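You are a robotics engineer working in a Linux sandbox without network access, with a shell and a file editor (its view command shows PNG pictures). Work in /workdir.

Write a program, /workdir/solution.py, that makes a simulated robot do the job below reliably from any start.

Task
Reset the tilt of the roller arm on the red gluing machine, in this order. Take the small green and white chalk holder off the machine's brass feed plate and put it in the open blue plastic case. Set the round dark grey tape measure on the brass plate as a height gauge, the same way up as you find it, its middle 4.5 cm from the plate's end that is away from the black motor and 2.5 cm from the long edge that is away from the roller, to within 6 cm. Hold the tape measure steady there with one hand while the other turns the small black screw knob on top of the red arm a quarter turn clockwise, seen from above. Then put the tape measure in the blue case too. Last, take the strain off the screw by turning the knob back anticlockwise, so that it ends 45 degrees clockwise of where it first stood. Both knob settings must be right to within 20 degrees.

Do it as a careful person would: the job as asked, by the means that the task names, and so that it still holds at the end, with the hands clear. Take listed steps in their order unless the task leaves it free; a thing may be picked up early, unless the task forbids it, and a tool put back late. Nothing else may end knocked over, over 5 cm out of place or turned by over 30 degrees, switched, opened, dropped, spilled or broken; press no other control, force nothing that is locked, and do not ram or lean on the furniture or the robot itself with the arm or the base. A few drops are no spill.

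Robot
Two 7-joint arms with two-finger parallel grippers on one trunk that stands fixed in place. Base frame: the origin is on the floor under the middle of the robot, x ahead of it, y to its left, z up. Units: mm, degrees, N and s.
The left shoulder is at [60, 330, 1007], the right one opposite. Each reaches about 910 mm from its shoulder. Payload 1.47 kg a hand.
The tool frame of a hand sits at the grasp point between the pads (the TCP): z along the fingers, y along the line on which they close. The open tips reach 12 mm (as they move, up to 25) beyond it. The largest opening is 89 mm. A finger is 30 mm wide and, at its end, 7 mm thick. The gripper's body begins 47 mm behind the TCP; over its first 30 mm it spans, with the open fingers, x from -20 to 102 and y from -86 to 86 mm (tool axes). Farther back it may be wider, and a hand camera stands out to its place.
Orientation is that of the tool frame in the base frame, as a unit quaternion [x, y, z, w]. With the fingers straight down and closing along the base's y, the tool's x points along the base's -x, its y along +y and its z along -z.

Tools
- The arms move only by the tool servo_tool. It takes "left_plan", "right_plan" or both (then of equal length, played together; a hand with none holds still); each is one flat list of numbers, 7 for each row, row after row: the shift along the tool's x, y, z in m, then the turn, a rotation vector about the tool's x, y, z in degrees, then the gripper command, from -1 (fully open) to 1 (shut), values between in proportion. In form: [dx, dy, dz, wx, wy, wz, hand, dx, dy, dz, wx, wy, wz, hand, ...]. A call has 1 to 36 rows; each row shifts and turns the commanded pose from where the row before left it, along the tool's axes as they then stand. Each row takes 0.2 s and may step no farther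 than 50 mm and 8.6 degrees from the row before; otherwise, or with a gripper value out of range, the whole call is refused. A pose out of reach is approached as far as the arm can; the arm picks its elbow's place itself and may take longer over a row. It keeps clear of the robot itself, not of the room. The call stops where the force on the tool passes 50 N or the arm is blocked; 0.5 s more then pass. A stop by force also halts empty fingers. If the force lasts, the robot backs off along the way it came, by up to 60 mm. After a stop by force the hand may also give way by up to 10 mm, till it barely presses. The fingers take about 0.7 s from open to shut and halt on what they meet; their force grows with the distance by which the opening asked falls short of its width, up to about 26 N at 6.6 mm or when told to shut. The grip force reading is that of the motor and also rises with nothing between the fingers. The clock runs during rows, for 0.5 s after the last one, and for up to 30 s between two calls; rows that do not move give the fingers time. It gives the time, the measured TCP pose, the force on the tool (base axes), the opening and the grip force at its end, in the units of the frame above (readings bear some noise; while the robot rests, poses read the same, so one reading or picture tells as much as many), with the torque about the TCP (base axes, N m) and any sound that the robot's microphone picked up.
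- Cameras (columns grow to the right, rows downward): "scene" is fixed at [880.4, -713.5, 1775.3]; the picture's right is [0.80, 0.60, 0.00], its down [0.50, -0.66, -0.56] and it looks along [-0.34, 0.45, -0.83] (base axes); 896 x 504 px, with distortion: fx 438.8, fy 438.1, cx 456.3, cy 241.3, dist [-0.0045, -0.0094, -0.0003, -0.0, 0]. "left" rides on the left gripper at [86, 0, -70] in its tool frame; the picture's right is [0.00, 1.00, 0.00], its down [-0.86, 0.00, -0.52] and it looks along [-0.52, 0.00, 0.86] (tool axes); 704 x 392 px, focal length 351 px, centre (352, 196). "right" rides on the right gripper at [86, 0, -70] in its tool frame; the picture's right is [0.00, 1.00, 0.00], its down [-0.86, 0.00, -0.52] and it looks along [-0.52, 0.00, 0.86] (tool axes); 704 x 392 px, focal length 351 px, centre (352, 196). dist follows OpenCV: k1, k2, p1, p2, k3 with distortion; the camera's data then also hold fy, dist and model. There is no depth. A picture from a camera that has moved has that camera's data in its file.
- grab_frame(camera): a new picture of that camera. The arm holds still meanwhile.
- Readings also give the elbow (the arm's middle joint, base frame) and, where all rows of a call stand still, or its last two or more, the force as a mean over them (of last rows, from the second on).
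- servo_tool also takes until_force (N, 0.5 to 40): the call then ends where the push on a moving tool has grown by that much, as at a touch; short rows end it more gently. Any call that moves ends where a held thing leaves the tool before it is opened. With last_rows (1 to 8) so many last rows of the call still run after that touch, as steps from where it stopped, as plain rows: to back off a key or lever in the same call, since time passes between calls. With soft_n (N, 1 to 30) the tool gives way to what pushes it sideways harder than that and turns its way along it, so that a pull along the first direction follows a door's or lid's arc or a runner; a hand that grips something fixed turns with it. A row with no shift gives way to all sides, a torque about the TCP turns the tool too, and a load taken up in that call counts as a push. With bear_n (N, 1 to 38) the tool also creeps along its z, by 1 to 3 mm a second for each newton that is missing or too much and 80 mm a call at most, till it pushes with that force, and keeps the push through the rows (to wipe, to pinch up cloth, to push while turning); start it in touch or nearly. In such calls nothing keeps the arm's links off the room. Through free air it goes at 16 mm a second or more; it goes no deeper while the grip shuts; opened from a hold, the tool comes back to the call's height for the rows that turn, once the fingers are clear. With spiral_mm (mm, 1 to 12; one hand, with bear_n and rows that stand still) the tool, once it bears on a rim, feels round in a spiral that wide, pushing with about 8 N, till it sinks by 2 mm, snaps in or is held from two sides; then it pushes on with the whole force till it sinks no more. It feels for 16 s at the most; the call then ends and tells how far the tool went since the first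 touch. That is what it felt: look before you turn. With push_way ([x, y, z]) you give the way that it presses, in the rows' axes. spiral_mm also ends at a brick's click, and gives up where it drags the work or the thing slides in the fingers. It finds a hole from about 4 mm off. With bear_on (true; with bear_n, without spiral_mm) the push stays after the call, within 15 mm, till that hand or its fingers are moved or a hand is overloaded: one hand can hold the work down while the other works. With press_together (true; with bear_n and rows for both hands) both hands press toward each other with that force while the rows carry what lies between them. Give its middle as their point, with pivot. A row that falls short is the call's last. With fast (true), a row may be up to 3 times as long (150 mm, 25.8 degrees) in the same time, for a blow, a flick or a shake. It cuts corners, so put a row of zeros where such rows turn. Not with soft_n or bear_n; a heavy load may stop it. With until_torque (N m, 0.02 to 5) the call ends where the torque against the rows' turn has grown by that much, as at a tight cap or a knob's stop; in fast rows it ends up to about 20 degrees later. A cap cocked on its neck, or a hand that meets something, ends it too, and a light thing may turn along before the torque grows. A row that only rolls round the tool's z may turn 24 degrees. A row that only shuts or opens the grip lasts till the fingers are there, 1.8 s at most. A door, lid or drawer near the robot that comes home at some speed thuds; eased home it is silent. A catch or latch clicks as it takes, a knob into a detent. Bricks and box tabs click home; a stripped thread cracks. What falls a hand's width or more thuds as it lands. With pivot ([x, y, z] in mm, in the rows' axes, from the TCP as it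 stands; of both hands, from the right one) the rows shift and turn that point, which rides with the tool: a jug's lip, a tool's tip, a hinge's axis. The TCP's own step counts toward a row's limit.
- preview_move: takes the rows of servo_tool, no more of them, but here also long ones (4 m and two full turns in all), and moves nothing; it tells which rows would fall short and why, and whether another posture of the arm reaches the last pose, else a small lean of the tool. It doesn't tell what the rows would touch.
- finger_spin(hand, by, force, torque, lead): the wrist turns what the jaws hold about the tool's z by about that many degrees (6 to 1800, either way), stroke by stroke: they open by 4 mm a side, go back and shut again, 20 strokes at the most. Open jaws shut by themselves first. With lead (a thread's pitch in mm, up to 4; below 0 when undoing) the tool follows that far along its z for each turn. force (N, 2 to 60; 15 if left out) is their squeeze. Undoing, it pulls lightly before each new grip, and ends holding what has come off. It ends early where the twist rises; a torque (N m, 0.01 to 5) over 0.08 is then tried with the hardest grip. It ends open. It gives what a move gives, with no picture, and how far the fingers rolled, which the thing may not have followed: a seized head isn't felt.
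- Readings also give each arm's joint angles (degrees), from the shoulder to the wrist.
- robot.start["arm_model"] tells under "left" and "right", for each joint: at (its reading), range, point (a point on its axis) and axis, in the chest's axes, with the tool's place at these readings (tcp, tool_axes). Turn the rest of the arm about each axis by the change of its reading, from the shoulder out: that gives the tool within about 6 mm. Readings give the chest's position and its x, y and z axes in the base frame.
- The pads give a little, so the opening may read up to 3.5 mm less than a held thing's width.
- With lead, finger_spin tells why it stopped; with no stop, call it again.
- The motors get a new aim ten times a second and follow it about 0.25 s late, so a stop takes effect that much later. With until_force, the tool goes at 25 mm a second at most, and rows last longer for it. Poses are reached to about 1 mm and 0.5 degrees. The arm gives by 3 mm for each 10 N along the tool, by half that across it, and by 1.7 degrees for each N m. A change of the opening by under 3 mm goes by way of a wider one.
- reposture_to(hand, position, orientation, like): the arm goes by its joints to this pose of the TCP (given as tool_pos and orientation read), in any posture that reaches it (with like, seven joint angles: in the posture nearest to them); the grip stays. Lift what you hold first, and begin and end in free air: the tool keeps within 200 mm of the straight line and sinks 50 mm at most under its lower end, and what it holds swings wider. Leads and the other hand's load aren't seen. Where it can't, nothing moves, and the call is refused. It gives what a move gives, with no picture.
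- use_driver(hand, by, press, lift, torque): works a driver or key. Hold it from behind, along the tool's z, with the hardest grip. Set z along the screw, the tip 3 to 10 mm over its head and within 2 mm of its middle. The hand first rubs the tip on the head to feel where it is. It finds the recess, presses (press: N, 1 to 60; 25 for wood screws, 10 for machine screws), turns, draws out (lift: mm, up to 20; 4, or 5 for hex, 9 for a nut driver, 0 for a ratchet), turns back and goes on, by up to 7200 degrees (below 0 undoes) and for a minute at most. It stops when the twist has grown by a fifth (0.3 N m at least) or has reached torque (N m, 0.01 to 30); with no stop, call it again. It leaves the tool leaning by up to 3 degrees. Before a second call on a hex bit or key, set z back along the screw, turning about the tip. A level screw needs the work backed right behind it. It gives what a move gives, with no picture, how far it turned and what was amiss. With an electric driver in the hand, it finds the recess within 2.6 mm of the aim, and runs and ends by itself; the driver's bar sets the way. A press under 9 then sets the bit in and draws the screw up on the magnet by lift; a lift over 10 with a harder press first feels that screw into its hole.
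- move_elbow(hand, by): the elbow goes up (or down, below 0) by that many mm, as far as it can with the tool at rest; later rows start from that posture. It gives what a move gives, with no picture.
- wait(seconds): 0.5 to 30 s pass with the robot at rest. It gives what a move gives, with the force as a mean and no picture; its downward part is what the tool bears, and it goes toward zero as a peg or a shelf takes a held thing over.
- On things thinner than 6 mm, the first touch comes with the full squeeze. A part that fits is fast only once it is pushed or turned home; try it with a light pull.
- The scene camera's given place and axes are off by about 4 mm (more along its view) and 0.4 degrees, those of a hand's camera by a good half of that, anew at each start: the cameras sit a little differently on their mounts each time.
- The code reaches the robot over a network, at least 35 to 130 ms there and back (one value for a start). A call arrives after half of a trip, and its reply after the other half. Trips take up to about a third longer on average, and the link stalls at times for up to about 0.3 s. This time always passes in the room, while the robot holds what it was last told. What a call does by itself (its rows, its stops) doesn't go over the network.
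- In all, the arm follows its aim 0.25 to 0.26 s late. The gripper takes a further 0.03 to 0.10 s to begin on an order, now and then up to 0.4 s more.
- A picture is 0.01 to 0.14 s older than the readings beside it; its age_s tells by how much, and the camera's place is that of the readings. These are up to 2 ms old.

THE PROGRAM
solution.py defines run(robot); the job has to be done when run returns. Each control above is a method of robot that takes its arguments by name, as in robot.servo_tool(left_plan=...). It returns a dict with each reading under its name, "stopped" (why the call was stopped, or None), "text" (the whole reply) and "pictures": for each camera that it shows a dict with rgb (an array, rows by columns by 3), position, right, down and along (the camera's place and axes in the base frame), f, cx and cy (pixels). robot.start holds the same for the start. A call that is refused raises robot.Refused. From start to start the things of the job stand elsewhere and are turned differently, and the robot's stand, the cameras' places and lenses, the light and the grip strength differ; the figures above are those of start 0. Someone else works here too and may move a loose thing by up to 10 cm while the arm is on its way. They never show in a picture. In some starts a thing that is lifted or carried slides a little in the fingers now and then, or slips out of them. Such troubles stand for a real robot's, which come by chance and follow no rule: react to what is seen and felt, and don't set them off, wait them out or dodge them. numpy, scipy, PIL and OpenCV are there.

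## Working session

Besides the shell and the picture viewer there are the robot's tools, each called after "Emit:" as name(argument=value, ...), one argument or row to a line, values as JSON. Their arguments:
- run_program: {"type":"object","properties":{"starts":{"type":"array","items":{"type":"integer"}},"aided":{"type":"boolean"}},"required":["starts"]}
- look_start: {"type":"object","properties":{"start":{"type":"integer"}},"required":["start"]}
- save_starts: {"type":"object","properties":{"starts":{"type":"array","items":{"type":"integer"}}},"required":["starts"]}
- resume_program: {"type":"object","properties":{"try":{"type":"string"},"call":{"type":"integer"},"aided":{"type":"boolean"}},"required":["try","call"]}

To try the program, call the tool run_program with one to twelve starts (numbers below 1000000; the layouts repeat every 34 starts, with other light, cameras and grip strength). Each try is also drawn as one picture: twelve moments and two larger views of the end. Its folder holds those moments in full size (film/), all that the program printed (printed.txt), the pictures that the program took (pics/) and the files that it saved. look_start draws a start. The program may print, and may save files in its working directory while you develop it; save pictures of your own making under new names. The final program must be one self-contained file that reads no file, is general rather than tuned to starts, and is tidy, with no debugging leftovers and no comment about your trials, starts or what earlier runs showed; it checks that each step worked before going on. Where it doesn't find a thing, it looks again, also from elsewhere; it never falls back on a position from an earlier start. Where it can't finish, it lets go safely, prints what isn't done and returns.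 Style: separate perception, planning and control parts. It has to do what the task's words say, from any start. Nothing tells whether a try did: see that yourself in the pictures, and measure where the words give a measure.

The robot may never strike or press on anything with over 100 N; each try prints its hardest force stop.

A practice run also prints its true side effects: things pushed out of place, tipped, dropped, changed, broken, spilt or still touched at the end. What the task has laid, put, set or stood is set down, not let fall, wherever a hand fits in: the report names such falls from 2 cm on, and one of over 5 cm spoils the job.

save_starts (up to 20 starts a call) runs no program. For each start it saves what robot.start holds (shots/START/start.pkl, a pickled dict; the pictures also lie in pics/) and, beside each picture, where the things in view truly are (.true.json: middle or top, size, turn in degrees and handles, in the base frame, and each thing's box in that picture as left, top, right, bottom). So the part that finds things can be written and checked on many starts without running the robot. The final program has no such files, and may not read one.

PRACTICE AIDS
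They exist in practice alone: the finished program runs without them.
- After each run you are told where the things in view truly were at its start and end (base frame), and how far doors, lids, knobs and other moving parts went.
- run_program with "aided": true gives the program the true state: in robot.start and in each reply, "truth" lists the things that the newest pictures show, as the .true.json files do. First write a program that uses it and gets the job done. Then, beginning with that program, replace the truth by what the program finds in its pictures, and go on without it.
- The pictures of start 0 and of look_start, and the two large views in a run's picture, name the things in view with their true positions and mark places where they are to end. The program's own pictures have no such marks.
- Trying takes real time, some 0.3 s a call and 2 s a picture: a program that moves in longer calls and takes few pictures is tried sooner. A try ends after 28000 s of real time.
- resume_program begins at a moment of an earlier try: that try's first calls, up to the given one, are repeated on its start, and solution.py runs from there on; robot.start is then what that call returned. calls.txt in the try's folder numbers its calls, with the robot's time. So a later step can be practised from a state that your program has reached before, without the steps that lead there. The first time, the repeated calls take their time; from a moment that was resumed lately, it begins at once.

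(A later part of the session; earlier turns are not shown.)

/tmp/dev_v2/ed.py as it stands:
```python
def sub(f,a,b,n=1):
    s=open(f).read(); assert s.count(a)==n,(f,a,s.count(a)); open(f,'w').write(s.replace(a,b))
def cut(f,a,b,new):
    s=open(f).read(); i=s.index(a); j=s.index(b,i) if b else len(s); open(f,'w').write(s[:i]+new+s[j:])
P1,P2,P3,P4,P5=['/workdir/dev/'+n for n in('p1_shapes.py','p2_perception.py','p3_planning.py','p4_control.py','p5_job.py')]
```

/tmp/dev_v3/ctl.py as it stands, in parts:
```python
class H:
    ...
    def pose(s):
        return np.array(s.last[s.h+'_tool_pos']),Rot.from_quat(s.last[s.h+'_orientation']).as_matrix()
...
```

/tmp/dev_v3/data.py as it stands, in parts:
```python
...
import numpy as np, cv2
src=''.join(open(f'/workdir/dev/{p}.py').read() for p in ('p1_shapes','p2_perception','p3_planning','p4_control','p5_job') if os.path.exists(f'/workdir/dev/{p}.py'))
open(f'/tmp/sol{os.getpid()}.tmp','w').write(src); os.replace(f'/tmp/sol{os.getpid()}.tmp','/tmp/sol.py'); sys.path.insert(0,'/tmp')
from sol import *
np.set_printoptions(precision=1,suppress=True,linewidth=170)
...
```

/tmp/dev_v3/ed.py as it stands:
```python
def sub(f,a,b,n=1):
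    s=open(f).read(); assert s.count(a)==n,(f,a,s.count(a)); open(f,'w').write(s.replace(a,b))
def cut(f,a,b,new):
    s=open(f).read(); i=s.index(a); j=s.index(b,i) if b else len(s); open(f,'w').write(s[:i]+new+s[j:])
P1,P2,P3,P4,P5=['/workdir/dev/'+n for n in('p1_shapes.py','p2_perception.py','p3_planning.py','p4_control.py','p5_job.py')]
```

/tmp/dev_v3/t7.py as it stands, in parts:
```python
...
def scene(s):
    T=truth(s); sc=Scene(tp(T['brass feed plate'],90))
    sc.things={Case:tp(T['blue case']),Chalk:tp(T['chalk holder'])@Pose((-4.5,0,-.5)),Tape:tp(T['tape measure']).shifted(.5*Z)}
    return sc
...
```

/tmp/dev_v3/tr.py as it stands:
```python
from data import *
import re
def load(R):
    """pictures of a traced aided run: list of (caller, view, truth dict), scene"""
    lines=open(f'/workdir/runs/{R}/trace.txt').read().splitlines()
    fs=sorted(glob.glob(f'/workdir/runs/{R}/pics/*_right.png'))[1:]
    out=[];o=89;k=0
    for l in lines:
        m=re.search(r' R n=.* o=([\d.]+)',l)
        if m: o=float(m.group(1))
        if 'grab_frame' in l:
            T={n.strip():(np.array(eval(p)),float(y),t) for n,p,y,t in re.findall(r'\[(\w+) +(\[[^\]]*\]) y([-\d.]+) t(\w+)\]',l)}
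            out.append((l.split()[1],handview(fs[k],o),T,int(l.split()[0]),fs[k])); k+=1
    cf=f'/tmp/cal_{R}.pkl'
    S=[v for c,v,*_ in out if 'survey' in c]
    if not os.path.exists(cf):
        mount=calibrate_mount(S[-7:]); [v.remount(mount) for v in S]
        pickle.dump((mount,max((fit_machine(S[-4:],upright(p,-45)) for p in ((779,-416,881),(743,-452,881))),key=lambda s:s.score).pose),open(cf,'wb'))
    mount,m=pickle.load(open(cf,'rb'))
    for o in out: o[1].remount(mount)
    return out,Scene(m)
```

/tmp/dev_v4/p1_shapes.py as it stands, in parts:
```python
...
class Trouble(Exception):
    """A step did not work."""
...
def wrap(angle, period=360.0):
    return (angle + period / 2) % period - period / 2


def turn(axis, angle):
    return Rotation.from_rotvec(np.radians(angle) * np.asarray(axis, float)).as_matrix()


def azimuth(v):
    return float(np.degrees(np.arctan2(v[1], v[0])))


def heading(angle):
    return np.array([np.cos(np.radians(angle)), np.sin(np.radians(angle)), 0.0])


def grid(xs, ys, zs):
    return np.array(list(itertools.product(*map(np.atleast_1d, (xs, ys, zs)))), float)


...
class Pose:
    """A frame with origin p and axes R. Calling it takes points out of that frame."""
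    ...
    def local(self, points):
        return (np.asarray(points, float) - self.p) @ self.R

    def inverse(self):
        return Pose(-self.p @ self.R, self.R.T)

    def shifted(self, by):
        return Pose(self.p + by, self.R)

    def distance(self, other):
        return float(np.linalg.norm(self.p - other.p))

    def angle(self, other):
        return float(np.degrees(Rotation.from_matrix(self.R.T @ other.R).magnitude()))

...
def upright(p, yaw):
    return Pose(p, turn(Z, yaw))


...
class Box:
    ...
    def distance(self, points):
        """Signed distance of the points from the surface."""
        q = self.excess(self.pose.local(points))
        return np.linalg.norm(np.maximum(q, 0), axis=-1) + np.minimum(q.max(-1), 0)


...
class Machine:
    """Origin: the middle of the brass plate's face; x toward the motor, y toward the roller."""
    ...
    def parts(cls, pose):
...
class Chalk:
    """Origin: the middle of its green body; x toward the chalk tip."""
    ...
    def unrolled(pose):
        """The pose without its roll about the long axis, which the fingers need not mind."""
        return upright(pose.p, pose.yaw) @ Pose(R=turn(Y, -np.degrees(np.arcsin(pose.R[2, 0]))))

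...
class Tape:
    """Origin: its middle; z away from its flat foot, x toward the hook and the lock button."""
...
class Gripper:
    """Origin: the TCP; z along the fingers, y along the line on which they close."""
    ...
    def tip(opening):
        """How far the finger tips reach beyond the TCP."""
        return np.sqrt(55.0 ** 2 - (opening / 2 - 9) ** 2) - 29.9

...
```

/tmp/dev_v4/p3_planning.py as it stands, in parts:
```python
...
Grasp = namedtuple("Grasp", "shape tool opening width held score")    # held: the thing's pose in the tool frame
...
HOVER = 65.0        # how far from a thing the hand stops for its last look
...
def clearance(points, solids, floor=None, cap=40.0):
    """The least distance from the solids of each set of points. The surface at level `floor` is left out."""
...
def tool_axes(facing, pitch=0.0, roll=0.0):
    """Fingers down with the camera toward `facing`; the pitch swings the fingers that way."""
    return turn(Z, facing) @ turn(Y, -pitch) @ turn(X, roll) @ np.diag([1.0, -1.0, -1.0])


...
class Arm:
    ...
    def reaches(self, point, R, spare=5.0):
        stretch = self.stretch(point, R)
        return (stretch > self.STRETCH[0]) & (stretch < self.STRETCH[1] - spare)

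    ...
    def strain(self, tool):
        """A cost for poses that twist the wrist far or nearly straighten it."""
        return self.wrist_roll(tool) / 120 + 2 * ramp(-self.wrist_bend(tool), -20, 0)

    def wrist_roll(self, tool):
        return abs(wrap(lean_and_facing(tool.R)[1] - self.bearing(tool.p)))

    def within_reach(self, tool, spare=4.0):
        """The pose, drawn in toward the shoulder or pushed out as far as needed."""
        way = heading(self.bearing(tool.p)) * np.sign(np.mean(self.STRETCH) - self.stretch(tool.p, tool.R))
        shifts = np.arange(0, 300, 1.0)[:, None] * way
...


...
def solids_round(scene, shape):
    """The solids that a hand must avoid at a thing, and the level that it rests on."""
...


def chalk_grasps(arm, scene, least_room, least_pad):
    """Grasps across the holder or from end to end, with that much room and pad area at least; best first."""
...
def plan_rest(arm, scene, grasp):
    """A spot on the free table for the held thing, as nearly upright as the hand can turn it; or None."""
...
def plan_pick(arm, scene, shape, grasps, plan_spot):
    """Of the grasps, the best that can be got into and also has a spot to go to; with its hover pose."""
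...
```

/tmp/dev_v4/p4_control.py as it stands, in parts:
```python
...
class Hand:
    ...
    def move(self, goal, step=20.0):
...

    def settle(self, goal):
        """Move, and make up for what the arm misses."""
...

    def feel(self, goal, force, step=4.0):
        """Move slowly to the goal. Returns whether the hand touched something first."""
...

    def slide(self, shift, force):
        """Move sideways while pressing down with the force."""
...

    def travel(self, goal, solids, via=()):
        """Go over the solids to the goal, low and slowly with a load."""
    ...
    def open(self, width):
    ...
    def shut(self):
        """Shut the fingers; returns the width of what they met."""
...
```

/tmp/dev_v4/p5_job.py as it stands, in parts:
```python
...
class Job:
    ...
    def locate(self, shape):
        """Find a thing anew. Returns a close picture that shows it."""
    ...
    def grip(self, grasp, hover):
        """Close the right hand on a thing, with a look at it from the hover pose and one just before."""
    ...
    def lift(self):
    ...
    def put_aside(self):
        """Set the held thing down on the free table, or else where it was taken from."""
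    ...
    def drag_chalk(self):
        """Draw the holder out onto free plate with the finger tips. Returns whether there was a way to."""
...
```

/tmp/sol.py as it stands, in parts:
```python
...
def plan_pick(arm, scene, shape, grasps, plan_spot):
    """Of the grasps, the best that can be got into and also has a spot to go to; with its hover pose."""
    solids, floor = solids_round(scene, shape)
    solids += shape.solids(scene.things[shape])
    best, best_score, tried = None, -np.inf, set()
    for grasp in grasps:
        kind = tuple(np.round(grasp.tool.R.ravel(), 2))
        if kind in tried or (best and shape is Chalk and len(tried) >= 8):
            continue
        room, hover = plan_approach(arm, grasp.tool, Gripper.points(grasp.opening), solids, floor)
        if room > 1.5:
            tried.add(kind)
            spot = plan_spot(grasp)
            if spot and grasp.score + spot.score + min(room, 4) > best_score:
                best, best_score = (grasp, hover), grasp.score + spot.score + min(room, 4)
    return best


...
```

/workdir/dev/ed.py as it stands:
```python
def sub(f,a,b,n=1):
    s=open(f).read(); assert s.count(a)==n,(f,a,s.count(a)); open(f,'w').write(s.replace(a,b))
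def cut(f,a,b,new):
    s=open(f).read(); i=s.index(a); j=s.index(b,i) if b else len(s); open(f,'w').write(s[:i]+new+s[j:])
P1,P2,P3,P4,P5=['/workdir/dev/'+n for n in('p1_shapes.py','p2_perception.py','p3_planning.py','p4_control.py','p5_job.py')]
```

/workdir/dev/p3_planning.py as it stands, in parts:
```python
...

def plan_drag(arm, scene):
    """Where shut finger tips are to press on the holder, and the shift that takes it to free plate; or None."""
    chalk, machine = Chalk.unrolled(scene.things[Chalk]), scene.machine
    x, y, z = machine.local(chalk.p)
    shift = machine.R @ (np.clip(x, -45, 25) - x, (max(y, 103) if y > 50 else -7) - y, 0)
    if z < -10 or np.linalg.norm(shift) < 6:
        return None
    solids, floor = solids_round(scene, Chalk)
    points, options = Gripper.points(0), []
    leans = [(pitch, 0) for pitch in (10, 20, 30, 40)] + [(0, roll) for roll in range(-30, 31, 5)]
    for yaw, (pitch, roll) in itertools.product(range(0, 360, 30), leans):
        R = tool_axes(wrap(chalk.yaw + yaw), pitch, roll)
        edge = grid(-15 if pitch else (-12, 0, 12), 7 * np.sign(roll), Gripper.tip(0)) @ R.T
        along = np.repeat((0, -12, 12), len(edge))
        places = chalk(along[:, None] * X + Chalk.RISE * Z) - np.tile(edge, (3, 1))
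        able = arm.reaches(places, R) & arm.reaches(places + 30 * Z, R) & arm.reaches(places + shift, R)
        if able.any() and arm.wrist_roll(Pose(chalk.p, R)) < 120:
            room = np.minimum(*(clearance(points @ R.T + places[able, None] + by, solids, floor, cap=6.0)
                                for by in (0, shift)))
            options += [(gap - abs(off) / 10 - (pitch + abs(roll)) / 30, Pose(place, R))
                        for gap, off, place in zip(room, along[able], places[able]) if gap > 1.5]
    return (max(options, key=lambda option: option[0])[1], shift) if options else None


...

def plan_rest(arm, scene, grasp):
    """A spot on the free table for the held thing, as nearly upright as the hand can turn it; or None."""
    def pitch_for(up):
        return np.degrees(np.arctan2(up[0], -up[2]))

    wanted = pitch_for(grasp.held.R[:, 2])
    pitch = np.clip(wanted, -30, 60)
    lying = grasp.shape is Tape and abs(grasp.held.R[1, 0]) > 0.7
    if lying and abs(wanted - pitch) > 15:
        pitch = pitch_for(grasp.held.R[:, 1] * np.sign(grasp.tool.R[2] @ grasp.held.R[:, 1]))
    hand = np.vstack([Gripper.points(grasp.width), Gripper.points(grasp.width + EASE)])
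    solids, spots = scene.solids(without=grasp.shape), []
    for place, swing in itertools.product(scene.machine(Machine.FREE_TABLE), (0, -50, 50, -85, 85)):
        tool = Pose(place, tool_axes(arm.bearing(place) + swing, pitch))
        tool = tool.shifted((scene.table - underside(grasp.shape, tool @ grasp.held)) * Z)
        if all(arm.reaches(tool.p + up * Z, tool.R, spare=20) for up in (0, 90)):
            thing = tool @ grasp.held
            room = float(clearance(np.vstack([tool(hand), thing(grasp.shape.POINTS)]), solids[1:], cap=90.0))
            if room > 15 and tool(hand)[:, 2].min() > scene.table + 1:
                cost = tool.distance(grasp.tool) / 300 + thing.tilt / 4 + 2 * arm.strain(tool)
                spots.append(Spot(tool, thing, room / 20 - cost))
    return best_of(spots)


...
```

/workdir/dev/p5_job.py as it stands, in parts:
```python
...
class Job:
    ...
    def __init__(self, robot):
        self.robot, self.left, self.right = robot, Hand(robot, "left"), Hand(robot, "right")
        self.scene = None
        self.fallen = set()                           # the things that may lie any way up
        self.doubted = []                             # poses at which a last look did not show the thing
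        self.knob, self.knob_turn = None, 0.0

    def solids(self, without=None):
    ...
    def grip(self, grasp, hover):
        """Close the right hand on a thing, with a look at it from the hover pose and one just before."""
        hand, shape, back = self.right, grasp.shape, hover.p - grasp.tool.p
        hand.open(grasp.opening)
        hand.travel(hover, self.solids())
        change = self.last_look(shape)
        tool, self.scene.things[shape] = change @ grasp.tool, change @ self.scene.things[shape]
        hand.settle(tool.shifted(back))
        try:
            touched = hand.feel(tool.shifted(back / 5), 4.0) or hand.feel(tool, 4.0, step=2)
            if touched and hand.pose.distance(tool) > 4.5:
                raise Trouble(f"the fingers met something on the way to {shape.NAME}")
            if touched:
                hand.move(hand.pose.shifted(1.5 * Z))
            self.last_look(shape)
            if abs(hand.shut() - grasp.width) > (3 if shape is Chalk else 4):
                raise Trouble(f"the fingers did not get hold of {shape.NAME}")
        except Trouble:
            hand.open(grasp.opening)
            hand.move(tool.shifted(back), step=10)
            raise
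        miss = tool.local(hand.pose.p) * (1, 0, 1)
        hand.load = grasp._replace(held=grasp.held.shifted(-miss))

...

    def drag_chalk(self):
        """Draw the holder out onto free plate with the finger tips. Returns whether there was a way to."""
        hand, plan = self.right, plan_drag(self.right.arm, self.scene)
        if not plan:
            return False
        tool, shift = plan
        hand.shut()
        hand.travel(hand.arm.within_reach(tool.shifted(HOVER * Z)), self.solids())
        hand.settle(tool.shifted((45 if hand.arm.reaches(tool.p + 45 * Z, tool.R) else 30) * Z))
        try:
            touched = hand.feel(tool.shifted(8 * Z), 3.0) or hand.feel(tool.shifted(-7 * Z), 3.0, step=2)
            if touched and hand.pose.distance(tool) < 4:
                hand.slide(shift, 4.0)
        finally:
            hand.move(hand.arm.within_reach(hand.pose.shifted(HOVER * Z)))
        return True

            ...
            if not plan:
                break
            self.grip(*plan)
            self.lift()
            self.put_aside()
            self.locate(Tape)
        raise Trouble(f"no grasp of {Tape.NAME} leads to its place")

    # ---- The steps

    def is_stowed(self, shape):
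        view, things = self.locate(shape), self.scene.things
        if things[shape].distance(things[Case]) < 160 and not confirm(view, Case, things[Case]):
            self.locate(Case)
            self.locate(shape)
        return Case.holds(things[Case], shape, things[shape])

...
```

```bash
cd /workdir; cd dev; python - <<'E'
from ed import *
cut(P3,'def plan_drag(arm, scene):','def plan_rest(','''def way_out(scene, shape):
    """The shift that takes a thing toward free plate, or off the insoles toward free table; or None."""
    machine, thing = scene.machine, scene.things[shape]
    x, y, z = machine.local(thing.p)
    if z < -40:
        return -70 * machine.R @ X if Box(machine, *Machine.BOARD).distance(thing.p - 15 * Z) < 30 else None
    shift = machine.R @ (np.clip(x, -45, 25) - x, (max(y, 103) if y > 50 else -7) - y, 0)
    return shift if shape is Chalk and z > -10 and np.linalg.norm(shift) > 6 else None


def plan_drag(arm, scene, shape, shift):
    """Where shut finger tips are to press on a thing to shift it, or None."""
    thing = scene.things[shape]
    thing, alongs = (Chalk.unrolled(thing), (0, -12, 12)) if shape is Chalk else (thing, (0,))
    top = np.min(np.array(shape.SPAN)[:, 1] / (np.abs(thing.R[2]) + 1e-9)) * Z
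    solids, floor = solids_round(scene, shape)
    points, options = Gripper.points(0), []
    leans = [(pitch, 0) for pitch in (10, 20, 30, 40)] + [(0, roll) for roll in range(-30, 31, 5)]
    for yaw, (pitch, roll) in itertools.product(range(0, 360, 30), leans):
        R = tool_axes(wrap(thing.yaw + yaw), pitch, roll)
        edge = grid(-15 if pitch else (-12, 0, 12), 7 * np.sign(roll), Gripper.tip(0)) @ R.T
        along = np.repeat(alongs, len(edge))
        places = thing(along[:, None] * X) + top - np.tile(edge, (len(alongs), 1))
        able = arm.reaches(places, R) & arm.reaches(places + 30 * Z, R) & arm.reaches(places + shift, R)
        if able.any() and arm.wrist_roll(Pose(thing.p, R)) < 120:
            room = np.minimum(*(clearance(points @ R.T + places[able, None] + by, solids, floor, cap=6.0)
                                for by in (0, shift)))
            options += [(gap - abs(off) / 10 - (pitch + abs(roll)) / 30, Pose(place, R))
                        for gap, off, place in zip(room, along[able], places[able]) if gap > 1.5]
    return max(options, key=lambda option: option[0])[1] if options else None


def tape_grasps(arm, scene):
    """Grasps on the tape measure's flat sides, from hook to back and from foot to top; best first."""
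    tape = scene.things[Tape]
    solids, floor = solids_round(scene, Tape)
    ways = [(1, [10 * Z, 18 * Z, 26 * Z], (14, 7, 4), 0), (0, [-5 * tape.R[:, 2]], (8.5, 5), 8), (2, [0 * Z], (10, 5), 16)]
    grasps = []
    for axis, aims, gaps, cost in ways:
        width, across = np.ptp(Tape.SPAN[axis]), tape.R[:, axis]
        if abs(across[2]) > 0.72 or axis != 1 and 10 < tape.tilt and abs(tape.R[2, 1]) < 0.7:
            continue
        for side, pitch, aim, gap in itertools.product((1, -1), range(-30, 61, 10), aims, gaps):
            facing = wrap(azimuth(side * across) + 90)
            R = turn(heading(facing), -np.degrees(np.arcsin(side * across[2]))) @ tool_axes(facing, pitch)
            tool = Pose(tape.p + aim - 5 * R[:, 2], R)
            tool = tool.shifted(max(0, floor + 4 - tool(Gripper.points(width))[:, 2].min()) * Z)
            if arm.reaches(tool.p, R) and arm.wrist_roll(tool) < 120:
                room = float(clearance(tool(Gripper.points(width + 2 * gap)), solids, floor, cap=8.0))
                score = min(room, gap) + gap / 10 - abs(pitch - 10) / 30 - aim[2] / 10 - arm.strain(tool) - cost
                if room > 1.5:
                    grasps.append(Grasp(Tape, tool, width + 2 * gap, width, tool.inverse() @ tape, score))
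    return sorted(grasps, key=lambda grasp: -grasp.score)


''')
sub(P3,'''    lying = grasp.shape is Tape and abs(grasp.held.R[1, 0]) > 0.7
    if lying and abs(wanted - pitch) > 15:
        pitch =''','''    by_rim = grasp.shape is Tape and abs(grasp.held.R[1, 1]) < 0.7
    if by_rim and (abs(wanted - pitch) > 15 or abs(grasp.held.R[1, 2]) > 0.7):
        pitch =''')
cut(P5,'    def drag_chalk(self):','    # ---- The steps','''    def drag(self, shape):
        """Draw a thing out of a tight place with the finger tips. Returns whether there was a way to."""
        hand, shift = self.right, way_out(self.scene, shape)
        tool = shift is not None and plan_drag(hand.arm, self.scene, shape, shift)
        if not tool:
            return False
        hand.shut()
        hand.travel(hand.arm.within_reach(tool.shifted(HOVER * Z)), self.solids())
        hand.settle(tool.shifted((45 if hand.arm.reaches(tool.p + 45 * Z, tool.R) else 30) * Z))
        try:
            touched = hand.feel(tool.shifted(8 * Z), 3.0) or hand.feel(tool.shifted(-9 * Z), 3.0, step=2)
            if touched and hand.pose.distance(tool) < (4 if shape is Chalk else 9):
                hand.slide(shift, 4.0 if shape is Chalk else 10.0)
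        finally:
            hand.move(hand.arm.within_reach(hand.pose.shifted(HOVER * Z)))
        self.locate(shape)
        return True

    def choose(self, shape, grasps, plan_spot):
        """Plan a pick with a grasp unlike those that have failed there; with none where two have."""
        def is_new(grasp):
            near = [tool for tool in self.missed if tool.distance(grasp.tool) < 30]
            return len(near) < 2 and all(tool.angle(grasp.tool) > 25 for tool in near)

        return plan_pick(self.right.arm, self.scene, shape, filter(is_new, grasps), plan_spot)

    def fetch_chalk(self, plan_spot):
        """Grip the chalk holder for that spot. Where the fingers would be cramped, drag it out first."""
        arm = self.right.arm
        for drags_left in (2, 1, 0):
            plan = self.choose(Chalk, chalk_grasps(arm, self.scene, 4.5, 75), plan_spot)
            if plan or not drags_left or not self.drag(Chalk):
                break
        plan = plan or self.choose(Chalk, chalk_grasps(arm, self.scene, 1.5, 45), plan_spot)
        if not plan:
            self.missed.clear()
            raise Trouble(f"there is no room for the fingers at {Chalk.NAME}")
        self.grip(*plan)

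    def fetch_tape(self, plan_spot):
        """Grip the tape measure for that spot. If it has toppled, or no grasp serves, get it to free table first."""
        arm = self.right.arm
        for _ in range(7):
            grasps = tape_grasps(arm, self.scene)
            plan = self.scene.things[Tape].tilt < 20 and self.choose(Tape, grasps, plan_spot)
            if plan:
                return self.grip(*plan)
            plan = self.choose(Tape, grasps, lambda grasp: plan_rest(arm, self.scene, grasp))
            if plan:
                self.grip(*plan)
                self.lift()
                self.put_aside()
                self.locate(Tape)
            elif not self.drag(Tape):
                break
        self.missed.clear()
        raise Trouble(f"no grasp of {Tape.NAME} leads to its place")

''')
sub(P5,'''        except Trouble:
            hand.open(grasp.opening)
''','''        except Trouble as trouble:
            if not isinstance(trouble, Moved):
                self.missed.append(tool)
            hand.open(grasp.opening)
''')
sub(P5,'''        self.knob, self.knob_turn = None, 0.0
''','''        self.missed = []                              # tool poses at which a grasp failed
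        self.knob, self.knob_turn = None, 0.0
''')
E
cat t7.py
```

```text
from data import *
from cam import truth
st=pickle.load(open('/workdir/shots/0/start.pkl','rb')); R=Arm(st,'right'); L=Arm(st,'left')
def scene(s):
    T=truth(s); sc=Scene(tp(T['brass feed plate'],90))
    sc.things={Case:tp(T['blue case']),Chalk:tp(T['chalk holder'])@Pose((-4.5,0,-.5)),Tape:tp(T['tape measure']).shifted(.5*Z)}
    return sc
def ori(t):
    l,f=lean_and_facing(t.R); return f'f{f:.0f} lean{np.linalg.norm(l):.0f}'
if __name__=='__main__':
  for s in (map(int,sys.argv[1:]) if sys.argv[1:] else range(34)):
    t0=time.time(); sc=scene(s); room=tape_room(R,sc.things[Case]); G=chalk_grasps(R,sc,4.5,75); dr=''
    if not G:
        d=plan_drag(R,sc)
        if d:
            dr=f'DRAG {ori(d[0])} {sc.machine.R.T@d[1]} c{clearance([d[0](Gripper.points(0))],sc.solids(Chalk))[0]:.1f} z{d[0](Gripper.points(0))[:,2].min()-sc.things[Chalk].p[2]:.1f} '; sc.things[Chalk]=sc.things[Chalk].shifted(d[1]); G=chalk_grasps(R,sc,4.5,75)
        if not G: dr+='TIGHT '; G=chalk_grasps(R,sc,1.5,45)
    t1=time.time()
    p=plan_pick(R,sc,Chalk,G,lambda g:plan_stow(R,sc,g,room)); t2=time.time()
    out=f'{s} {dr}n{len(G)} '
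    if p:
        g,h=p; sp=plan_stow(R,sc,g,room); so,fl=solids_round(sc,Chalk)
        pts=np.vstack([Gripper.points(g.width),g.held(Chalk.POINTS)]); a,b=plan_lift(R,g.tool,pts,so,fl)
        out+=f'chalk w{g.width:.0f} o{g.opening:.0f} {ori(g.tool)} s{g.score:.1f} lift{a.p-g.tool.p} -> {ori(sp.tool)} s{sp.score:.1f}'; sc.things[Chalk]=upright([*sp.thing.p[:2],729.5],sp.thing.yaw)
    else: out+='NO CHALK PLAN'; del sc.things[Chalk]
    if '-c' in os.environ.get('O',''): print(out); continue
    stands=[gauge_stand(sc.machine,L,x) for x in (-45,-55,-65)]
    p=plan_pick(R,sc,Tape,tape_grasps(R,sc),lambda g:plan_stand(R,sc,g,stands))
    if p: g,h=p; sp=plan_stand(R,sc,g,stands); out+=f' | tape o{g.opening:.0f} {ori(g.tool)} s{g.score:.1f} -> {sc.machine.local(sp.thing.p)[0]:.0f} s{sp.score:.1f}'
    else: out+=' NO TAPE PLAN'
    gs=plan_gauge(sc.machine,L); sc.things[Tape]=gs; out+=f' | x{sc.machine.local(gs.p)[0]:.0f} ov{plan_pinch(L,gs)[1]:.1f}'
    p=plan_pick(R,sc,Tape,tape_grasps(R,sc),lambda g:plan_stow(R,sc,g))
    if p: g,h=p; sp=plan_stow(R,sc,g); out+=f' | o{g.opening:.0f} {ori(g.tool)} s{g.score:.1f} -> {ori(sp.tool)} s{sp.score:.1f}'
    else: out+=' NO STOW PLAN'
    print(out,f't{t1-t0:.1f} {t2-t1:.1f} {time.time()-t2:.1f}',flush=True)
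```

```bash
cd /workdir/dev; python - <<'E'
from ed import *
sub(P3,'''    ways = [(1, [10 * Z, 18 * Z, 26 * Z], (14, 7, 4), 0), (0, [-5 * tape.R[:, 2]], (8.5, 5), 8), (2, [0 * Z], (10, 5), 16)]
    grasps = []
    for axis, aims, gaps, cost in ways:
        width, across = np.ptp(Tape.SPAN[axis]), tape.R[:, axis]
        if abs(across[2]) > 0.72 or axis != 1 and 10 < tape.tilt and abs(tape.R[2, 1]) < 0.7:
            continue
''','''    ways = [(1, 0.72, [10 * Z, 18 * Z, 26 * Z], (14, 7, 4), 0),      # axis, its greatest slope, aims, gaps, cost
            (0, 0.72, [-5 * tape.R[:, 2]], (8.5, 5), 8),
            (2, 0.2, [0 * Z], (10, 5), 16)]
    grasps = []
    for axis, slope, aims, gaps, cost in ways:
        width, across = np.ptp(Tape.SPAN[axis]), tape.R[:, axis]
        if abs(across[2]) > slope:
            continue
''')
sub(P3,'''        if kind in tried or (best and shape is Chalk and len(tried) >= 8):
            continue
''','''        if best and (len(tried) >= 8 if shape is Chalk else grasp.score < best[0].score - 5):
            break
        if kind in tried:
            continue
''')
E
sed -i 's/d=plan_drag(R,sc)$/sh=way_out(sc,Chalk); d=sh is not None and plan_drag(R,sc,Chalk,sh); d=d and (d,sh)/' t7.py
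python t7.py > /tmp/t7_new.txt 2>&1 &
mkdir -p /tmp/old && cp data.py cam.py /tmp/old/ && sed 's/sh=way_out.*$/d=plan_drag(R,sc)/' t7.py > /tmp/old/t7.py && sed -i "s#/workdir/dev/{p}#/tmp/dev_v4/{p}#g; s#/tmp/sol.py#/tmp/solold.py#; s#from sol import#from solold import#" /tmp/old/data.py && (cd /tmp/old && python t7.py > /tmp/t7_old.txt 2>&1); wait
diff <(sed 's/ t[0-9.]* [0-9.]* [0-9.]*$//' /tmp/t7_old.txt) <(sed 's/ t[0-9.]* [0-9.]* [0-9.]*$//' /tmp/t7_new.txt) | cut -c1-260; awk '{print $NF}' /tmp/t7_old.txt | tr '\n' ' '; echo; awk '{print $NF}' /tmp/t7_new.txt | tr '\n' ' '
```

```text
1,34c1,34
< 0 DRAG f38 lean15 [ -0.  -15.8   0. ] c11.0 z5.5 n15 chalk w12 o26 f-22 lean10 s9.4 lift[ 0.  0. 15.] -> f34 lean10 s10.0 | tape o60 f-7 lean0 s7.8 -> -45 s5.0 | x-81 ov11.1 | o46 f-47 lean10 s3.9 -> f34 lean10 s10.0
< 1 n13 chalk w12 o26 f25 lean20 s8.5 lift[-25.2 -14.6   7.3] -> f14 lean20 s9.7 | tape o60 f30 lean0 s8.1 -> -45 s5.0 | x-81 ov11.1 | o46 f-47 lean20 s3.8 -> f14 lean20 s9.7
< 2 n10 chalk w12 o26 f-54 lean10 s8.9 lift[ 0.  0. 15.] -> f31 lean10 s9.9 | tape o60 f48 lean0 s7.8 -> -45 s5.0 | x-81 ov11.1 | o46 f-47 lean10 s3.9 -> f31 lean10 s9.9
< 3 n6 chalk w12 o26 f-45 lean12 s7.7 lift[ 0.  0. 15.] -> f25 lean12 s10.0 | tape o60 f28 lean0 s7.9 -> -45 s5.0 | x-81 ov11.1 | o46 f-47 lean10 s3.9 -> f25 lean10 s9.8
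< 4 n6 chalk w12 o26 f78 lean12 s6.2 lift[-25.2 -14.6   7.3] -> f64 lean12 s9.8 | tape o60 f-25 lean10 s8.0 -> -45 s5.0 | x-81 ov11.1 | o46 f-47 lean10 s3.9 -> f64 lean10 s9.8
< 5 n10 chalk w12 o26 f-19 lean0 s7.4 lift[-6.7  0.  13.4] -> f73 lean0 s9.7 | tape o60 f18 lean0 s8.0 -> -45 s4.6 | x-84 ov11.1 | o46 f-50 lean0 s4.2 -> f73 lean0 s9.7
< 6 DRAG f75 lean10 [-0.  13.9  0. ] c8.8 z5.5 n3 chalk w12 o26 f-46 lean21 s6.8 lift[ 0.  0. 15.] -> f-5 lean21 s9.6 | tape o60 f74 lean10 s7.7 -> -45 s4.8 | x-84 ov11.1 | o46 f-50 lean0 s4.2 -> f16 lean0 s9.8
< 7 DRAG f34 lean10 [  0.  -14.9   0. ] c11.0 z5.5 n13 chalk w12 o26 f-56 lean6 s9.1 lift[ 0.  0. 15.] -> f29 lean6 s10.0 | tape o60 f-57 lean10 s7.7 -> -45 s5.0 | x-81 ov11.1 | o46 f-47 lean10 s3.9 -> f29 lean10 s10.0
< 8 n22 chalk w12 o26 f46 lean20 s8.4 lift[-10.   -5.8   9.6] -> f25 lean20 s10.0 | tape o60 f35 lean10 s8.4 -> -45 s5.0 | x-81 ov11.1 | o46 f-47 lean30 s3.1 -> f25 lean30 s10.0
< 9 n18 chalk w12 o26 f34 lean10 s9.5 lift[-10.   -5.8   9.6] -> f38 lean10 s10.0 | tape o60 f58 lean0 s7.8 -> -45 s4.6 | x-84 ov11.1 | o46 f-50 lean0 s4.2 -> f38 lean0 s10.0
< 10 n1 chalk w12 o26 f-44 lean16 s5.2 lift[ 0.  0. 15.] -> f73 lean16 s9.7 | tape o60 f11 lean0 s7.9 -> -45 s5.0 | x-81 ov11.1 | o46 f-47 lean10 s3.9 -> f42 lean10 s10.0
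< 11 n24 chalk w12 o26 f-11 lean0 s10.0 lift[ 0.  0. 15.] -> f36 lean0 s10.0 | tape o60 f68 lean10 s8.0 -> -45 s5.0 | x-81 ov11.1 | o46 f-47 lean10 s3.9 -> f36 lean10 s9.8
< 12 n2 chalk w12 o26 f-47 lean31 s6.1 lift[ 0.  0. 15.] -> f-6 lean31 s9.7 | tape o60 f42 lean0 s8.0 -> -45 s5.0 | x-81 ov11.1 | o46 f-47 lean10 s3.9 -> f16 lean10 s9.9
< 13 DRAG f36 lean10 [  0.  -24.7   0. ] c5.7 z5.5 n16 chalk w12 o26 f-54 lean6 s9.1 lift[ 0.  0. 15.] -> f42 lean6 s10.0 | tape o60 f48 lean0 s7.8 -> -45 s5.0 | x-81 ov11.1 | o46 f-47 lean10 s3.9 -> f42 lean10 s10.0
< 14 n6 chalk w12 o26 f-75 lean12 s5.5 lift[-12.6  -7.3   3.6] -> f-2 lean27 s9.2 | tape o60 f-10 lean10 s8.0 -> -45 s5.0 | x-81 ov11.1 | o46 f-47 lean10 s3.9 -> f28 lean10 s9.9
< 15 n21 chalk w12 o26 f38 lean0 s9.7 lift[-25.2 -14.6   7.3] -> f32 lean0 s10.0 | tape o60 f125 lean10 s7.7 -> -45 s5.0 | x-81 ov11.1 | o46 f-47 lean10 s3.9 -> f32 lean10 s10.0
< 16 n1 chalk w12 o26 f-47 lean31 s5.4 lift[ 0.  0. 15.] -> f-44 lean31 s9.1 | tape o60 f-6 lean0 s7.7 -> -45 s5.0 | x-81 ov11.1 | o46 f-47 lean10 s3.9 -> f-22 lean10 s9.5
< 17 DRAG f-128 lean20 [-37.8  -3.1   0. ] c11.0 z5.5 n6 chalk w12 o26 f-68 lean12 s8.0 lift[ 0.  0. 15.] -> f37 lean12 s10.0 | tape o60 f-44 lean10 s7.8 -> -45 s5.0 | x-81 ov11.1 | o46 f-47 lean10 s3.9 -> f37 lean10 s10.0
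< 18 n8 chalk w12 o26 f-56 lean12 s6.8 lift[ 0.  0. 15.] -> f50 lean3 s9.4 | tape o60 f77 lean10 s7.8 -> -45 s4.8 | x-84 ov11.1 | o46 f-50 lean10 s4.2 -> f50 lean10 s9.9
< 19 DRAG f36 lean15 [-29.2  -8.4   0. ] c7.9 z5.5 n13 chalk w12 o26 f-54 lean6 s9.1 lift[ 0.  0. 15.] -> f33 lean6 s10.0 | tape o60 f-11 lean10 s8.1 -> -45 s4.8 | x-84 ov11.1 | o46 f-50 lean10 s4.2 -> f33 lean10 s10.0
< 20 DRAG f-123 lean30 [-43.4  -2.9   0. ] c10.3 z5.5 n1 chalk w12 o26 f54 lean50 s5.5 lift[-5.8 -3.4 13.4] -> f-15 lean50 s9.6 | tape o60 f9 lean10 s7.2 -> -45 s5.0 | x-85 ov-35.1 | o46 f-47 lean10 s4.6 -> f-12 lean10 s9.6
< 21 DRAG f40 lean20 [-19.4 -18.1   0. ] c10.7 z5.5 n13 chalk w12 o26 f-20 lean10 s9.4 lift[ 0.  0. 15.] -> f21 lean10 s10.0 | tape o60 f42 lean10 s8.4 -> -45 s5.0 | x-81 ov11.1 | o46 f-47 lean10 s3.9 -> f21 lean10 s10.0
< 22 DRAG f39 lean25 [-13.  -27.3   0. ] c2.5 z5.5 n10 chalk w12 o26 f-50 lean12 s8.2 lift[ 0.  0. 15.] -> f56 lean12 s9.9 | tape o60 f-50 lean10 s7.7 -> -45 s5.0 | x-81 ov11.1 | o46 f-47 lean20 s3.8 -> f55 lean20 s9.9
< 23 DRAG f45 lean15 [-0.  23.8  0. ] c3.6 z5.5 n3 chalk w12 o26 f-46 lean21 s6.8 lift[ 0.  0. 15.] -> f-17 lean21 s9.6 | tape o60 f34 lean0 s8.0 -> -45 s4.6 | x-84 ov11.1 | o46 f-50 lean0 s4.2 -> f14 lean0 s9.8
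< 24 n39 chalk w12 o26 f64 lean10 s8.9 lift[-25.2 -14.6   7.3] -> f26 lean10 s10.0 | tape o60 f-39 lean10 s7.8 -> -45 s5.0 | x-81 ov11.1 | o46 f-47 lean10 s3.9 -> f26 lean10 s10.0
< 25 DRAG f41 lean10 [  0.  -20.1   0. ] c9.2 z5.5 n14 chalk w12 o26 f-49 lean6 s9.1 lift[ 0.  0. 15.] -> f17 lean6 s10.0 | tape o60 f84 lean10 s7.7 -> -45 s5.0 | x-81 ov11.1 | o46 f-47 lean10 s3.9 -> f17 lean10 s9.9
< 26 n14 chalk w12 o26 f-73 lean6 s9.0 lift[ 0.  0. 15.] -> f-13 lean37 s7.6 | tape o60 f32 lean0 s8.0 -> -45 s5.0 | x-81 ov11.1 | o46 f-47 lean20 s3.8 -> f4 lean20 s9.4
< 27 n9 chalk w12 o26 f-45 lean12 s7.7 lift[ 0.  0. 15.] -> f57 lean12 s9.8 | tape o60 f-29 lean10 s7.7 -> -45 s5.0 | x-81 ov11.1 | o46 f-47 lean10 s3.9 -> f27 lean10 s9.8
< 28 n20 chalk w12 o26 f-5 lean0 s10.0 lift[ 0.  0. 15.] -> f42 lean0 s10.0 | tape o60 f86 lean10 s7.8 -> -45 s4.8 | x-84 ov11.1 | o46 f-50 lean0 s4.2 -> f42 lean0 s10.0
< 29 n45 chalk w12 o26 f68 lean0 s9.5 lift[-14.6   0.    3.6] -> f61 lean0 s9.8 | tape o60 f32 lean0 s8.0 -> -45 s4.6 | x-84 ov11.1 | o46 f-50 lean0 s4.2 -> f61 lean0 s9.7
< 30 n8 chalk w12 o26 f-53 lean20 s8.4 lift[ 0.  0. 15.] -> f18 lean20 s9.9 | tape o60 f17 lean10 s8.3 -> -45 s5.0 | x-81 ov11.1 | o46 f-47 lean10 s3.9 -> f28 lean10 s10.0
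< 31 n2 chalk w64 o78 f47 lean0 s3.6 lift[-5.8  3.4 13.4] -> f42 lean0 s9.9 | tape o60 f-5 lean0 s7.8 -> -45 s4.6 | x-84 ov11.1 | o46 f-50 lean0 s4.2 -> f-28 lean0 s9.4
< 32 n23 chalk w12 o26 f46 lean0 s9.6 lift[-25.2 -14.6   7.3] -> f11 lean0 s9.9 | tape o60 f62 lean10 s7.7 -> -45 s4.8 | x-84 ov11.1 | o46 f-50 lean0 s4.2 -> f11 lean0 s9.9
< 33 n6 chalk w12 o26 f32 lean40 s5.7 lift[-25.2 -14.6   7.3] -> f108 lean40 s9.4 | tape o60 f5 lean0 s7.8 -> -45 s5.0 | x-81 ov11.1 | o46 f-47 lean10 s3.9 -> f68 lean10 s9.8
---
> 0 DRAG f38 lean15 [ -0.  -15.8   0. ] c11.0 z5.5 n15 chalk w12 o26 f-22 lean10 s9.4 lift[ 0.  0. 15.] -> f34 lean10 s10.0 | tape o60 f-7 lean0 s7.8 -> -45 s5.0 | x-81 ov11.1 | o46 f-47 lean10 s4.7 -> f34 lean10 s10.0
> 1 n13 chalk w12 o26 f25 lean20 s8.5 lift[-25.2 -14.6   7.3] -> f14 lean20 s9.7 | tape o60 f30 lean0 s8.1 -> -45 s5.0 | x-81 ov11.1 | o46 f-47 lean20 s4.4 -> f44 lean20 s9.7
> 2 n10 chalk w12 o26 f-54 lean10 s8.9 lift[ 0.  0. 15.] -> f31 lean10 s9.9 | tape o60 f48 lean0 s7.8 -> -45 s5.0 | x-81 ov11.1 | o46 f-47 lean10 s4.7 -> f31 lean10 s9.9
> 3 n6 chalk w12 o26 f-45 lean12 s7.7 lift[ 0.  0. 15.] -> f25 lean12 s10.0 | tape o60 f28 lean0 s7.9 -> -45 s5.0 | x-81 ov11.1 | o46 f-47 lean10 s4.7 -> f25 lean10 s9.9
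> 4 n6 chalk w12 o26 f78 lean12 s6.2 lift[-25.2 -14.6   7.3] -> f64 lean12 s9.8 | tape o60 f-25 lean10 s8.0 -> -45 s5.0 | x-81 ov11.1 | o46 f-47 lean10 s4.7 -> f64 lean10 s9.8
> 5 n10 chalk w12 o26 f-19 lean0 s7.4 lift[-6.7  0.  13.4] -> f73 lean0 s9.7 | tape o60 f18 lean0 s8.0 -> -45 s4.6 | x-84 ov11.1 | o46 f-50 lean10 s4.7 -> f73 lean10 s9.7
> 6 DRAG f75 lean10 [-0.  13.9  0. ] c8.8 z5.5 n3 chalk w12 o26 f-46 lean21 s6.8 lift[ 0.  0. 15.] -> f-5 lean21 s9.6 | tape o60 f74 lean10 s7.7 -> -45 s4.8 | x-84 ov11.1 | o46 f-50 lean10 s4.7 -> f16 lean10 s9.8
> 7 DRAG f34 lean10 [  0.  -14.9   0. ] c11.0 z5.5 n13 chalk w12 o26 f-56 lean6 s9.1 lift[ 0.  0. 15.] -> f29 lean6 s10.0 | tape o60 f-57 lean10 s7.7 -> -45 s5.0 | x-81 ov11.1 | o46 f-47 lean10 s4.7 -> f29 lean10 s10.0
> 8 n22 chalk w12 o26 f46 lean20 s8.4 lift[-10.   -5.8   9.6] -> f25 lean20 s10.0 | tape o60 f35 lean10 s8.4 -> -45 s5.0 | x-81 ov11.1 | o46 f-47 lean30 s4.1 -> f25 lean30 s10.0
> 9 n18 chalk w12 o26 f34 lean10 s9.5 lift[-10.   -5.8   9.6] -> f38 lean10 s10.0 | tape o60 f58 lean0 s7.8 -> -45 s4.6 | x-84 ov11.1 | o46 f-50 lean10 s4.7 -> f38 lean10 s10.0
> 10 n1 chalk w12 o26 f-44 lean16 s5.2 lift[ 0.  0. 15.] -> f73 lean16 s9.7 | tape o60 f11 lean0 s7.9 -> -45 s5.0 | x-81 ov11.1 | o46 f-47 lean10 s4.7 -> f42 lean10 s10.0
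> 11 n24 chalk w12 o26 f-11 lean0 s10.0 lift[ 0.  0. 15.] -> f36 lean0 s10.0 | tape o60 f68 lean10 s8.0 -> -45 s5.0 | x-81 ov11.1 | o46 f-47 lean10 s4.7 -> f36 lean10 s9.9
> 12 n2 chalk w12 o26 f-47 lean31 s6.1 lift[ 0.  0. 15.] -> f-6 lean31 s9.7 | tape o60 f42 lean0 s8.0 -> -45 s5.0 | x-81 ov11.1 | o46 f-47 lean10 s4.7 -> f16 lean10 s9.9
> 13 DRAG f36 lean10 [  0.  -24.7   0. ] c5.7 z5.5 n16 chalk w12 o26 f-54 lean6 s9.1 lift[ 0.  0. 15.] -> f42 lean6 s10.0 | tape o60 f48 lean0 s7.8 -> -45 s5.0 | x-81 ov11.1 | o46 f-47 lean10 s4.7 -> f42 lean10 s10.0
> 14 n6 chalk w12 o26 f-75 lean12 s5.5 lift[-12.6  -7.3   3.6] -> f-2 lean27 s9.2 | tape o60 f-10 lean10 s8.0 -> -45 s5.0 | x-81 ov11.1 | o46 f-47 lean10 s4.7 -> f28 lean10 s9.9
> 15 n21 chalk w12 o26 f38 lean0 s9.7 lift[-25.2 -14.6   7.3] -> f32 lean0 s10.0 | tape o60 f125 lean10 s7.7 -> -45 s5.0 | x-81 ov11.1 | o46 f-47 lean10 s4.7 -> f32 lean10 s10.0
> 16 n1 chalk w12 o26 f-47 lean31 s5.4 lift[ 0.  0. 15.] -> f-44 lean31 s9.1 | tape o60 f-6 lean0 s7.7 -> -45 s5.0 | x-81 ov11.1 | o46 f-47 lean10 s4.7 -> f-22 lean10 s9.5
> 17 DRAG f-128 lean20 [-37.8  -3.1   0. ] c11.0 z5.5 n6 chalk w12 o26 f-68 lean12 s8.0 lift[ 0.  0. 15.] -> f37 lean12 s10.0 | tape o60 f-44 lean10 s7.8 -> -45 s5.0 | x-81 ov11.1 | o46 f-47 lean10 s4.7 -> f37 lean10 s10.0
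> 18 n8 chalk w12 o26 f-56 lean12 s6.8 lift[ 0.  0. 15.] -> f50 lean3 s9.4 | tape o60 f77 lean10 s7.8 -> -45 s4.8 | x-84 ov11.1 | o46 f-50 lean10 s4.7 -> f50 lean10 s9.9
> 19 DRAG f36 lean15 [-29.2  -8.4   0. ] c7.9 z5.5 n13 chalk w12 o26 f-54 lean6 s9.1 lift[ 0.  0. 15.] -> f33 lean6 s10.0 | tape o60 f-11 lean10 s8.1 -> -45 s4.8 | x-84 ov11.1 | o46 f-50 lean10 s4.7 -> f33 lean10 s10.0
> 20 DRAG f-123 lean30 [-43.4  -2.9   0. ] c10.3 z5.5 n1 chalk w12 o26 f54 lean50 s5.5 lift[-5.8 -3.4 13.4] -> f-15 lean50 s9.6 | tape o60 f9 lean10 s7.2 -> -45 s5.0 | x-85 ov-35.1 | o46 f-47 lean10 s4.8 -> f-12 lean10 s9.6
> 21 DRAG f40 lean20 [-19.4 -18.1   0. ] c10.7 z5.5 n13 chalk w12 o26 f-20 lean10 s9.4 lift[ 0.  0. 15.] -> f21 lean10 s10.0 | tape o60 f42 lean10 s8.4 -> -45 s5.0 | x-81 ov11.1 | o46 f-47 lean10 s4.7 -> f21 lean10 s10.0
> 22 DRAG f39 lean25 [-13.  -27.3   0. ] c2.5 z5.5 n10 chalk w12 o26 f-50 lean12 s8.2 lift[ 0.  0. 15.] -> f56 lean12 s9.9 | tape o60 f-50 lean10 s7.7 -> -45 s5.0 | x-81 ov11.1 | o46 f-47 lean20 s4.4 -> f55 lean20 s9.9
> 23 DRAG f45 lean15 [-0.  23.8  0. ] c3.6 z5.5 n3 chalk w12 o26 f-46 lean21 s6.8 lift[ 0.  0. 15.] -> f-17 lean21 s9.6 | tape o60 f34 lean0 s8.0 -> -45 s4.6 | x-84 ov11.1 | o46 f-50 lean10 s4.7 -> f14 lean10 s9.8
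> 24 n39 chalk w12 o26 f64 lean10 s8.9 lift[-25.2 -14.6   7.3] -> f26 lean10 s10.0 | tape o60 f-39 lean10 s7.8 -> -45 s5.0 | x-81 ov11.1 | o46 f-47 lean10 s4.7 -> f26 lean10 s10.0
> 25 DRAG f41 lean10 [  0.  -20.1   0. ] c9.2 z5.5 n14 chalk w12 o26 f-49 lean6 s9.1 lift[ 0.  0. 15.] -> f17 lean6 s10.0 | tape o60 f84 lean10 s7.7 -> -45 s5.0 | x-81 ov11.1 | o46 f-47 lean10 s4.7 -> f27 lean10 s10.0
> 26 n14 chalk w12 o26 f-73 lean6 s9.0 lift[ 0.  0. 15.] -> f-13 lean37 s7.6 | tape o60 f32 lean0 s8.0 -> -45 s5.0 | x-81 ov11.1 | o46 f-47 lean20 s4.4 -> f14 lean20 s9.9
> 27 n9 chalk w12 o26 f-45 lean12 s7.7 lift[ 0.  0. 15.] -> f57 lean12 s9.8 | tape o60 f-29 lean10 s7.7 -> -45 s5.0 | x-81 ov11.1 | o46 f-47 lean10 s4.7 -> f27 lean10 s9.8
> 28 n20 chalk w12 o26 f-5 lean0 s10.0 lift[ 0.  0. 15.] -> f42 lean0 s10.0 | tape o60 f86 lean10 s7.8 -> -45 s4.8 | x-84 ov11.1 | o46 f-50 lean10 s4.7 -> f42 lean10 s10.0
> 29 n45 chalk w12 o26 f68 lean0 s9.5 lift[-14.6   0.    3.6] -> f61 lean0 s9.8 | tape o60 f32 lean0 s8.0 -> -45 s4.6 | x-84 ov11.1 | o46 f-50 lean10 s4.7 -> f61 lean10 s9.7
> 30 n8 chalk w12 o26 f-53 lean20 s8.4 lift[ 0.  0. 15.] -> f18 lean20 s9.9 | tape o60 f17 lean10 s8.3 -> -45 s5.0 | x-81 ov11.1 | o46 f-47 lean10 s4.7 -> f28 lean10 s10.0
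> 31 n2 chalk w64 o78 f47 lean0 s3.6 lift[-5.8  3.4 13.4] -> f42 lean0 s9.9 | tape o60 f-5 lean0 s7.8 -> -45 s4.6 | x-84 ov11.1 | o46 f-50 lean10 s4.7 -> f-28 lean10 s9.4
> 32 n23 chalk w12 o26 f46 lean0 s9.6 lift[-25.2 -14.6   7.3] -> f11 lean0 s9.9 | tape o60 f62 lean10 s7.7 -> -45 s4.8 | x-84 ov11.1 | o46 f-50 lean0 s4.4 -> f11 lean0 s9.9
> 33 n6 chalk w12 o26 f32 lean40 s5.7 lift[-25.2 -14.6   7.3] -> f108 lean40 s9.4 | tape o60 f5 lean0 s7.8 -> -45 s5.0 | x-81 ov11.1 | o46 f-47 lean10 s4.7 -> f68 lean10 s9.8
1.6 2.7 1.6 2.1 2.9 2.8 2.4 2.2 2.3 3.1 1.8 2.0 1.4 1.8 2.9 3.5 1.7 2.3 1.9 1.8 2.0 2.0 1.8 1.6 3.1 1.7 1.3 1.8 1.8 2.7 1.7 2.5 3.0 2.7 
2.5 3.6 2.7 2.8 4.5 5.5 2.9 3.6 3.8 3.9 3.2 3.7 2.5 3.2 4.2 4.3 2.7 3.0 3.0 3.6 3.1 3.2 2.7 3.4 4.2 2.7 2.2 2.7 2.8 3.4 2.3 3.0 3.8 3.9 
```

```bash
cd /workdir/dev; python - <<'E'
from ed import *
sub(P3,'''    ways = [(1, 0.72, [10 * Z, 18 * Z, 26 * Z], (14, 7, 4), 0),      # axis, its greatest slope, aims, gaps, cost
''','''    ways = [(1, 0.72, [10 * Z, 18 * Z], (14, 7), 0),          # axis, its greatest slope, aims, gaps, cost
            (1, 0.72, [26 * Z], (7, 4), 3),
''')
E
cat > t18.py <<'E'
# which tape poses on the plate have a plan?
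from t7 import *
for s in (0,5):
  sc=scene(s); del sc.things[Chalk]
  for yaw in (0,20,60):
    row=''
    for u in (-80,-45,0):
      for v in (-20,-10,-5,-1,4,9):
        sc.things[Tape]=sc.machine@upright((u,v,33.5),yaw)
        if clearance(sc.things[Tape](Tape.POINTS)+Z,Machine.parts(sc.machine))<0: row+=' .'; continue
        G=tape_grasps(R,sc); p=plan_pick(R,sc,Tape,G,lambda g:plan_rest(R,sc,g))
        row+=' -' if not p else ' %s'%{32:'s',72:'e',67:'f'}[round(p[0].width)]
      row+=' |'
    print(s,yaw,row,flush=True)
E
python t18.py & python t7.py 0 1 5 8 22 32 > /tmp/t7_new.txt; wait; diff <(grep -E '^(0|1|5|8|22|32) ' /tmp/t7_old.txt| sed 's/ t[0-9.]* [0-9.]* [0-9.]*$//') <(sed 's/ t[0-9.]* [0-9.]* [0-9.]*$//' /tmp/t7_new.txt) | wc -l
```

```text
0 0  s e e e e e | s e e e e e | s e e e e e |
0 20  s s s s . . | s s s - . . | s s s - . . |
0 60  s . . . . . | s . . . . . | s . . . . . |
5 0  s e e e e e | s e e e e e | s e e e e e |
5 20  s s s s . . | s s s - . . | s s s - . . |
5 60  s . . . . . | s . . . . . | s . . . . . |
0
```

```bash
cd /workdir; cd dev; (timeout 550 python fb.py tape 0 2 > /tmp/fb0.txt 2>&1 & timeout 550 python fb.py tape 1 2 > /tmp/fb1.txt 2>&1; wait); cat /tmp/fb0.txt /tmp/fb1.txt | sort
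```

```text
017_start0 70 close 2 [ 421 -122  736] t 90 -> OK  d3 yaw-0 tilt93 11s
022_start11 67 close 2 [ 522 -125  736] t 90 -> OK  d4 yaw1 tilt93 11s
025_start48 189 close 2 [ 696 -266  761] t 63 -> OK  d4 yaw180 tilt68 7s
025_start50 94 close 2 [ 650 -227  760] t 71 -> OK  d0 yaw-0 tilt74 13s
025_start55 107 close 2 [ 582 -140  763] t 90 -> OK  d2 yaw-1 tilt91 12s
025_start55 81 close 2 [ 576 -200  736] t 90 -> OK  d2 yaw-1 tilt92 12s
025_start57 149 close 3 [ 554 -226  754] t 103 -> MISS 30s
025_start57 156 round 3 [ 554 -226  754] t 103 -> MISS 22s
025_start57 164 sweep 3 [ 554 -226  754] t 103 -> OK  d4 yaw-170 tilt0 23s
025_start57 265 close 2 [ 551 -238  755] t 116 -> MISS 12s
025_start58 101 close 2 [ 707 -279  762] t 61 -> OK  d4 yaw0 tilt63 19s
025_start60 135 close 2 [ 474 -158  736] t 90 -> OK  d2 yaw0 tilt93 11s
025_start60 154 close 2 [ 460 -163  736] t 90 -> OK  d2 yaw0 tilt93 16s
025_start60 173 close 2 [ 458 -164  736] t 90 -> OK  d3 yaw1 tilt95 16s
```

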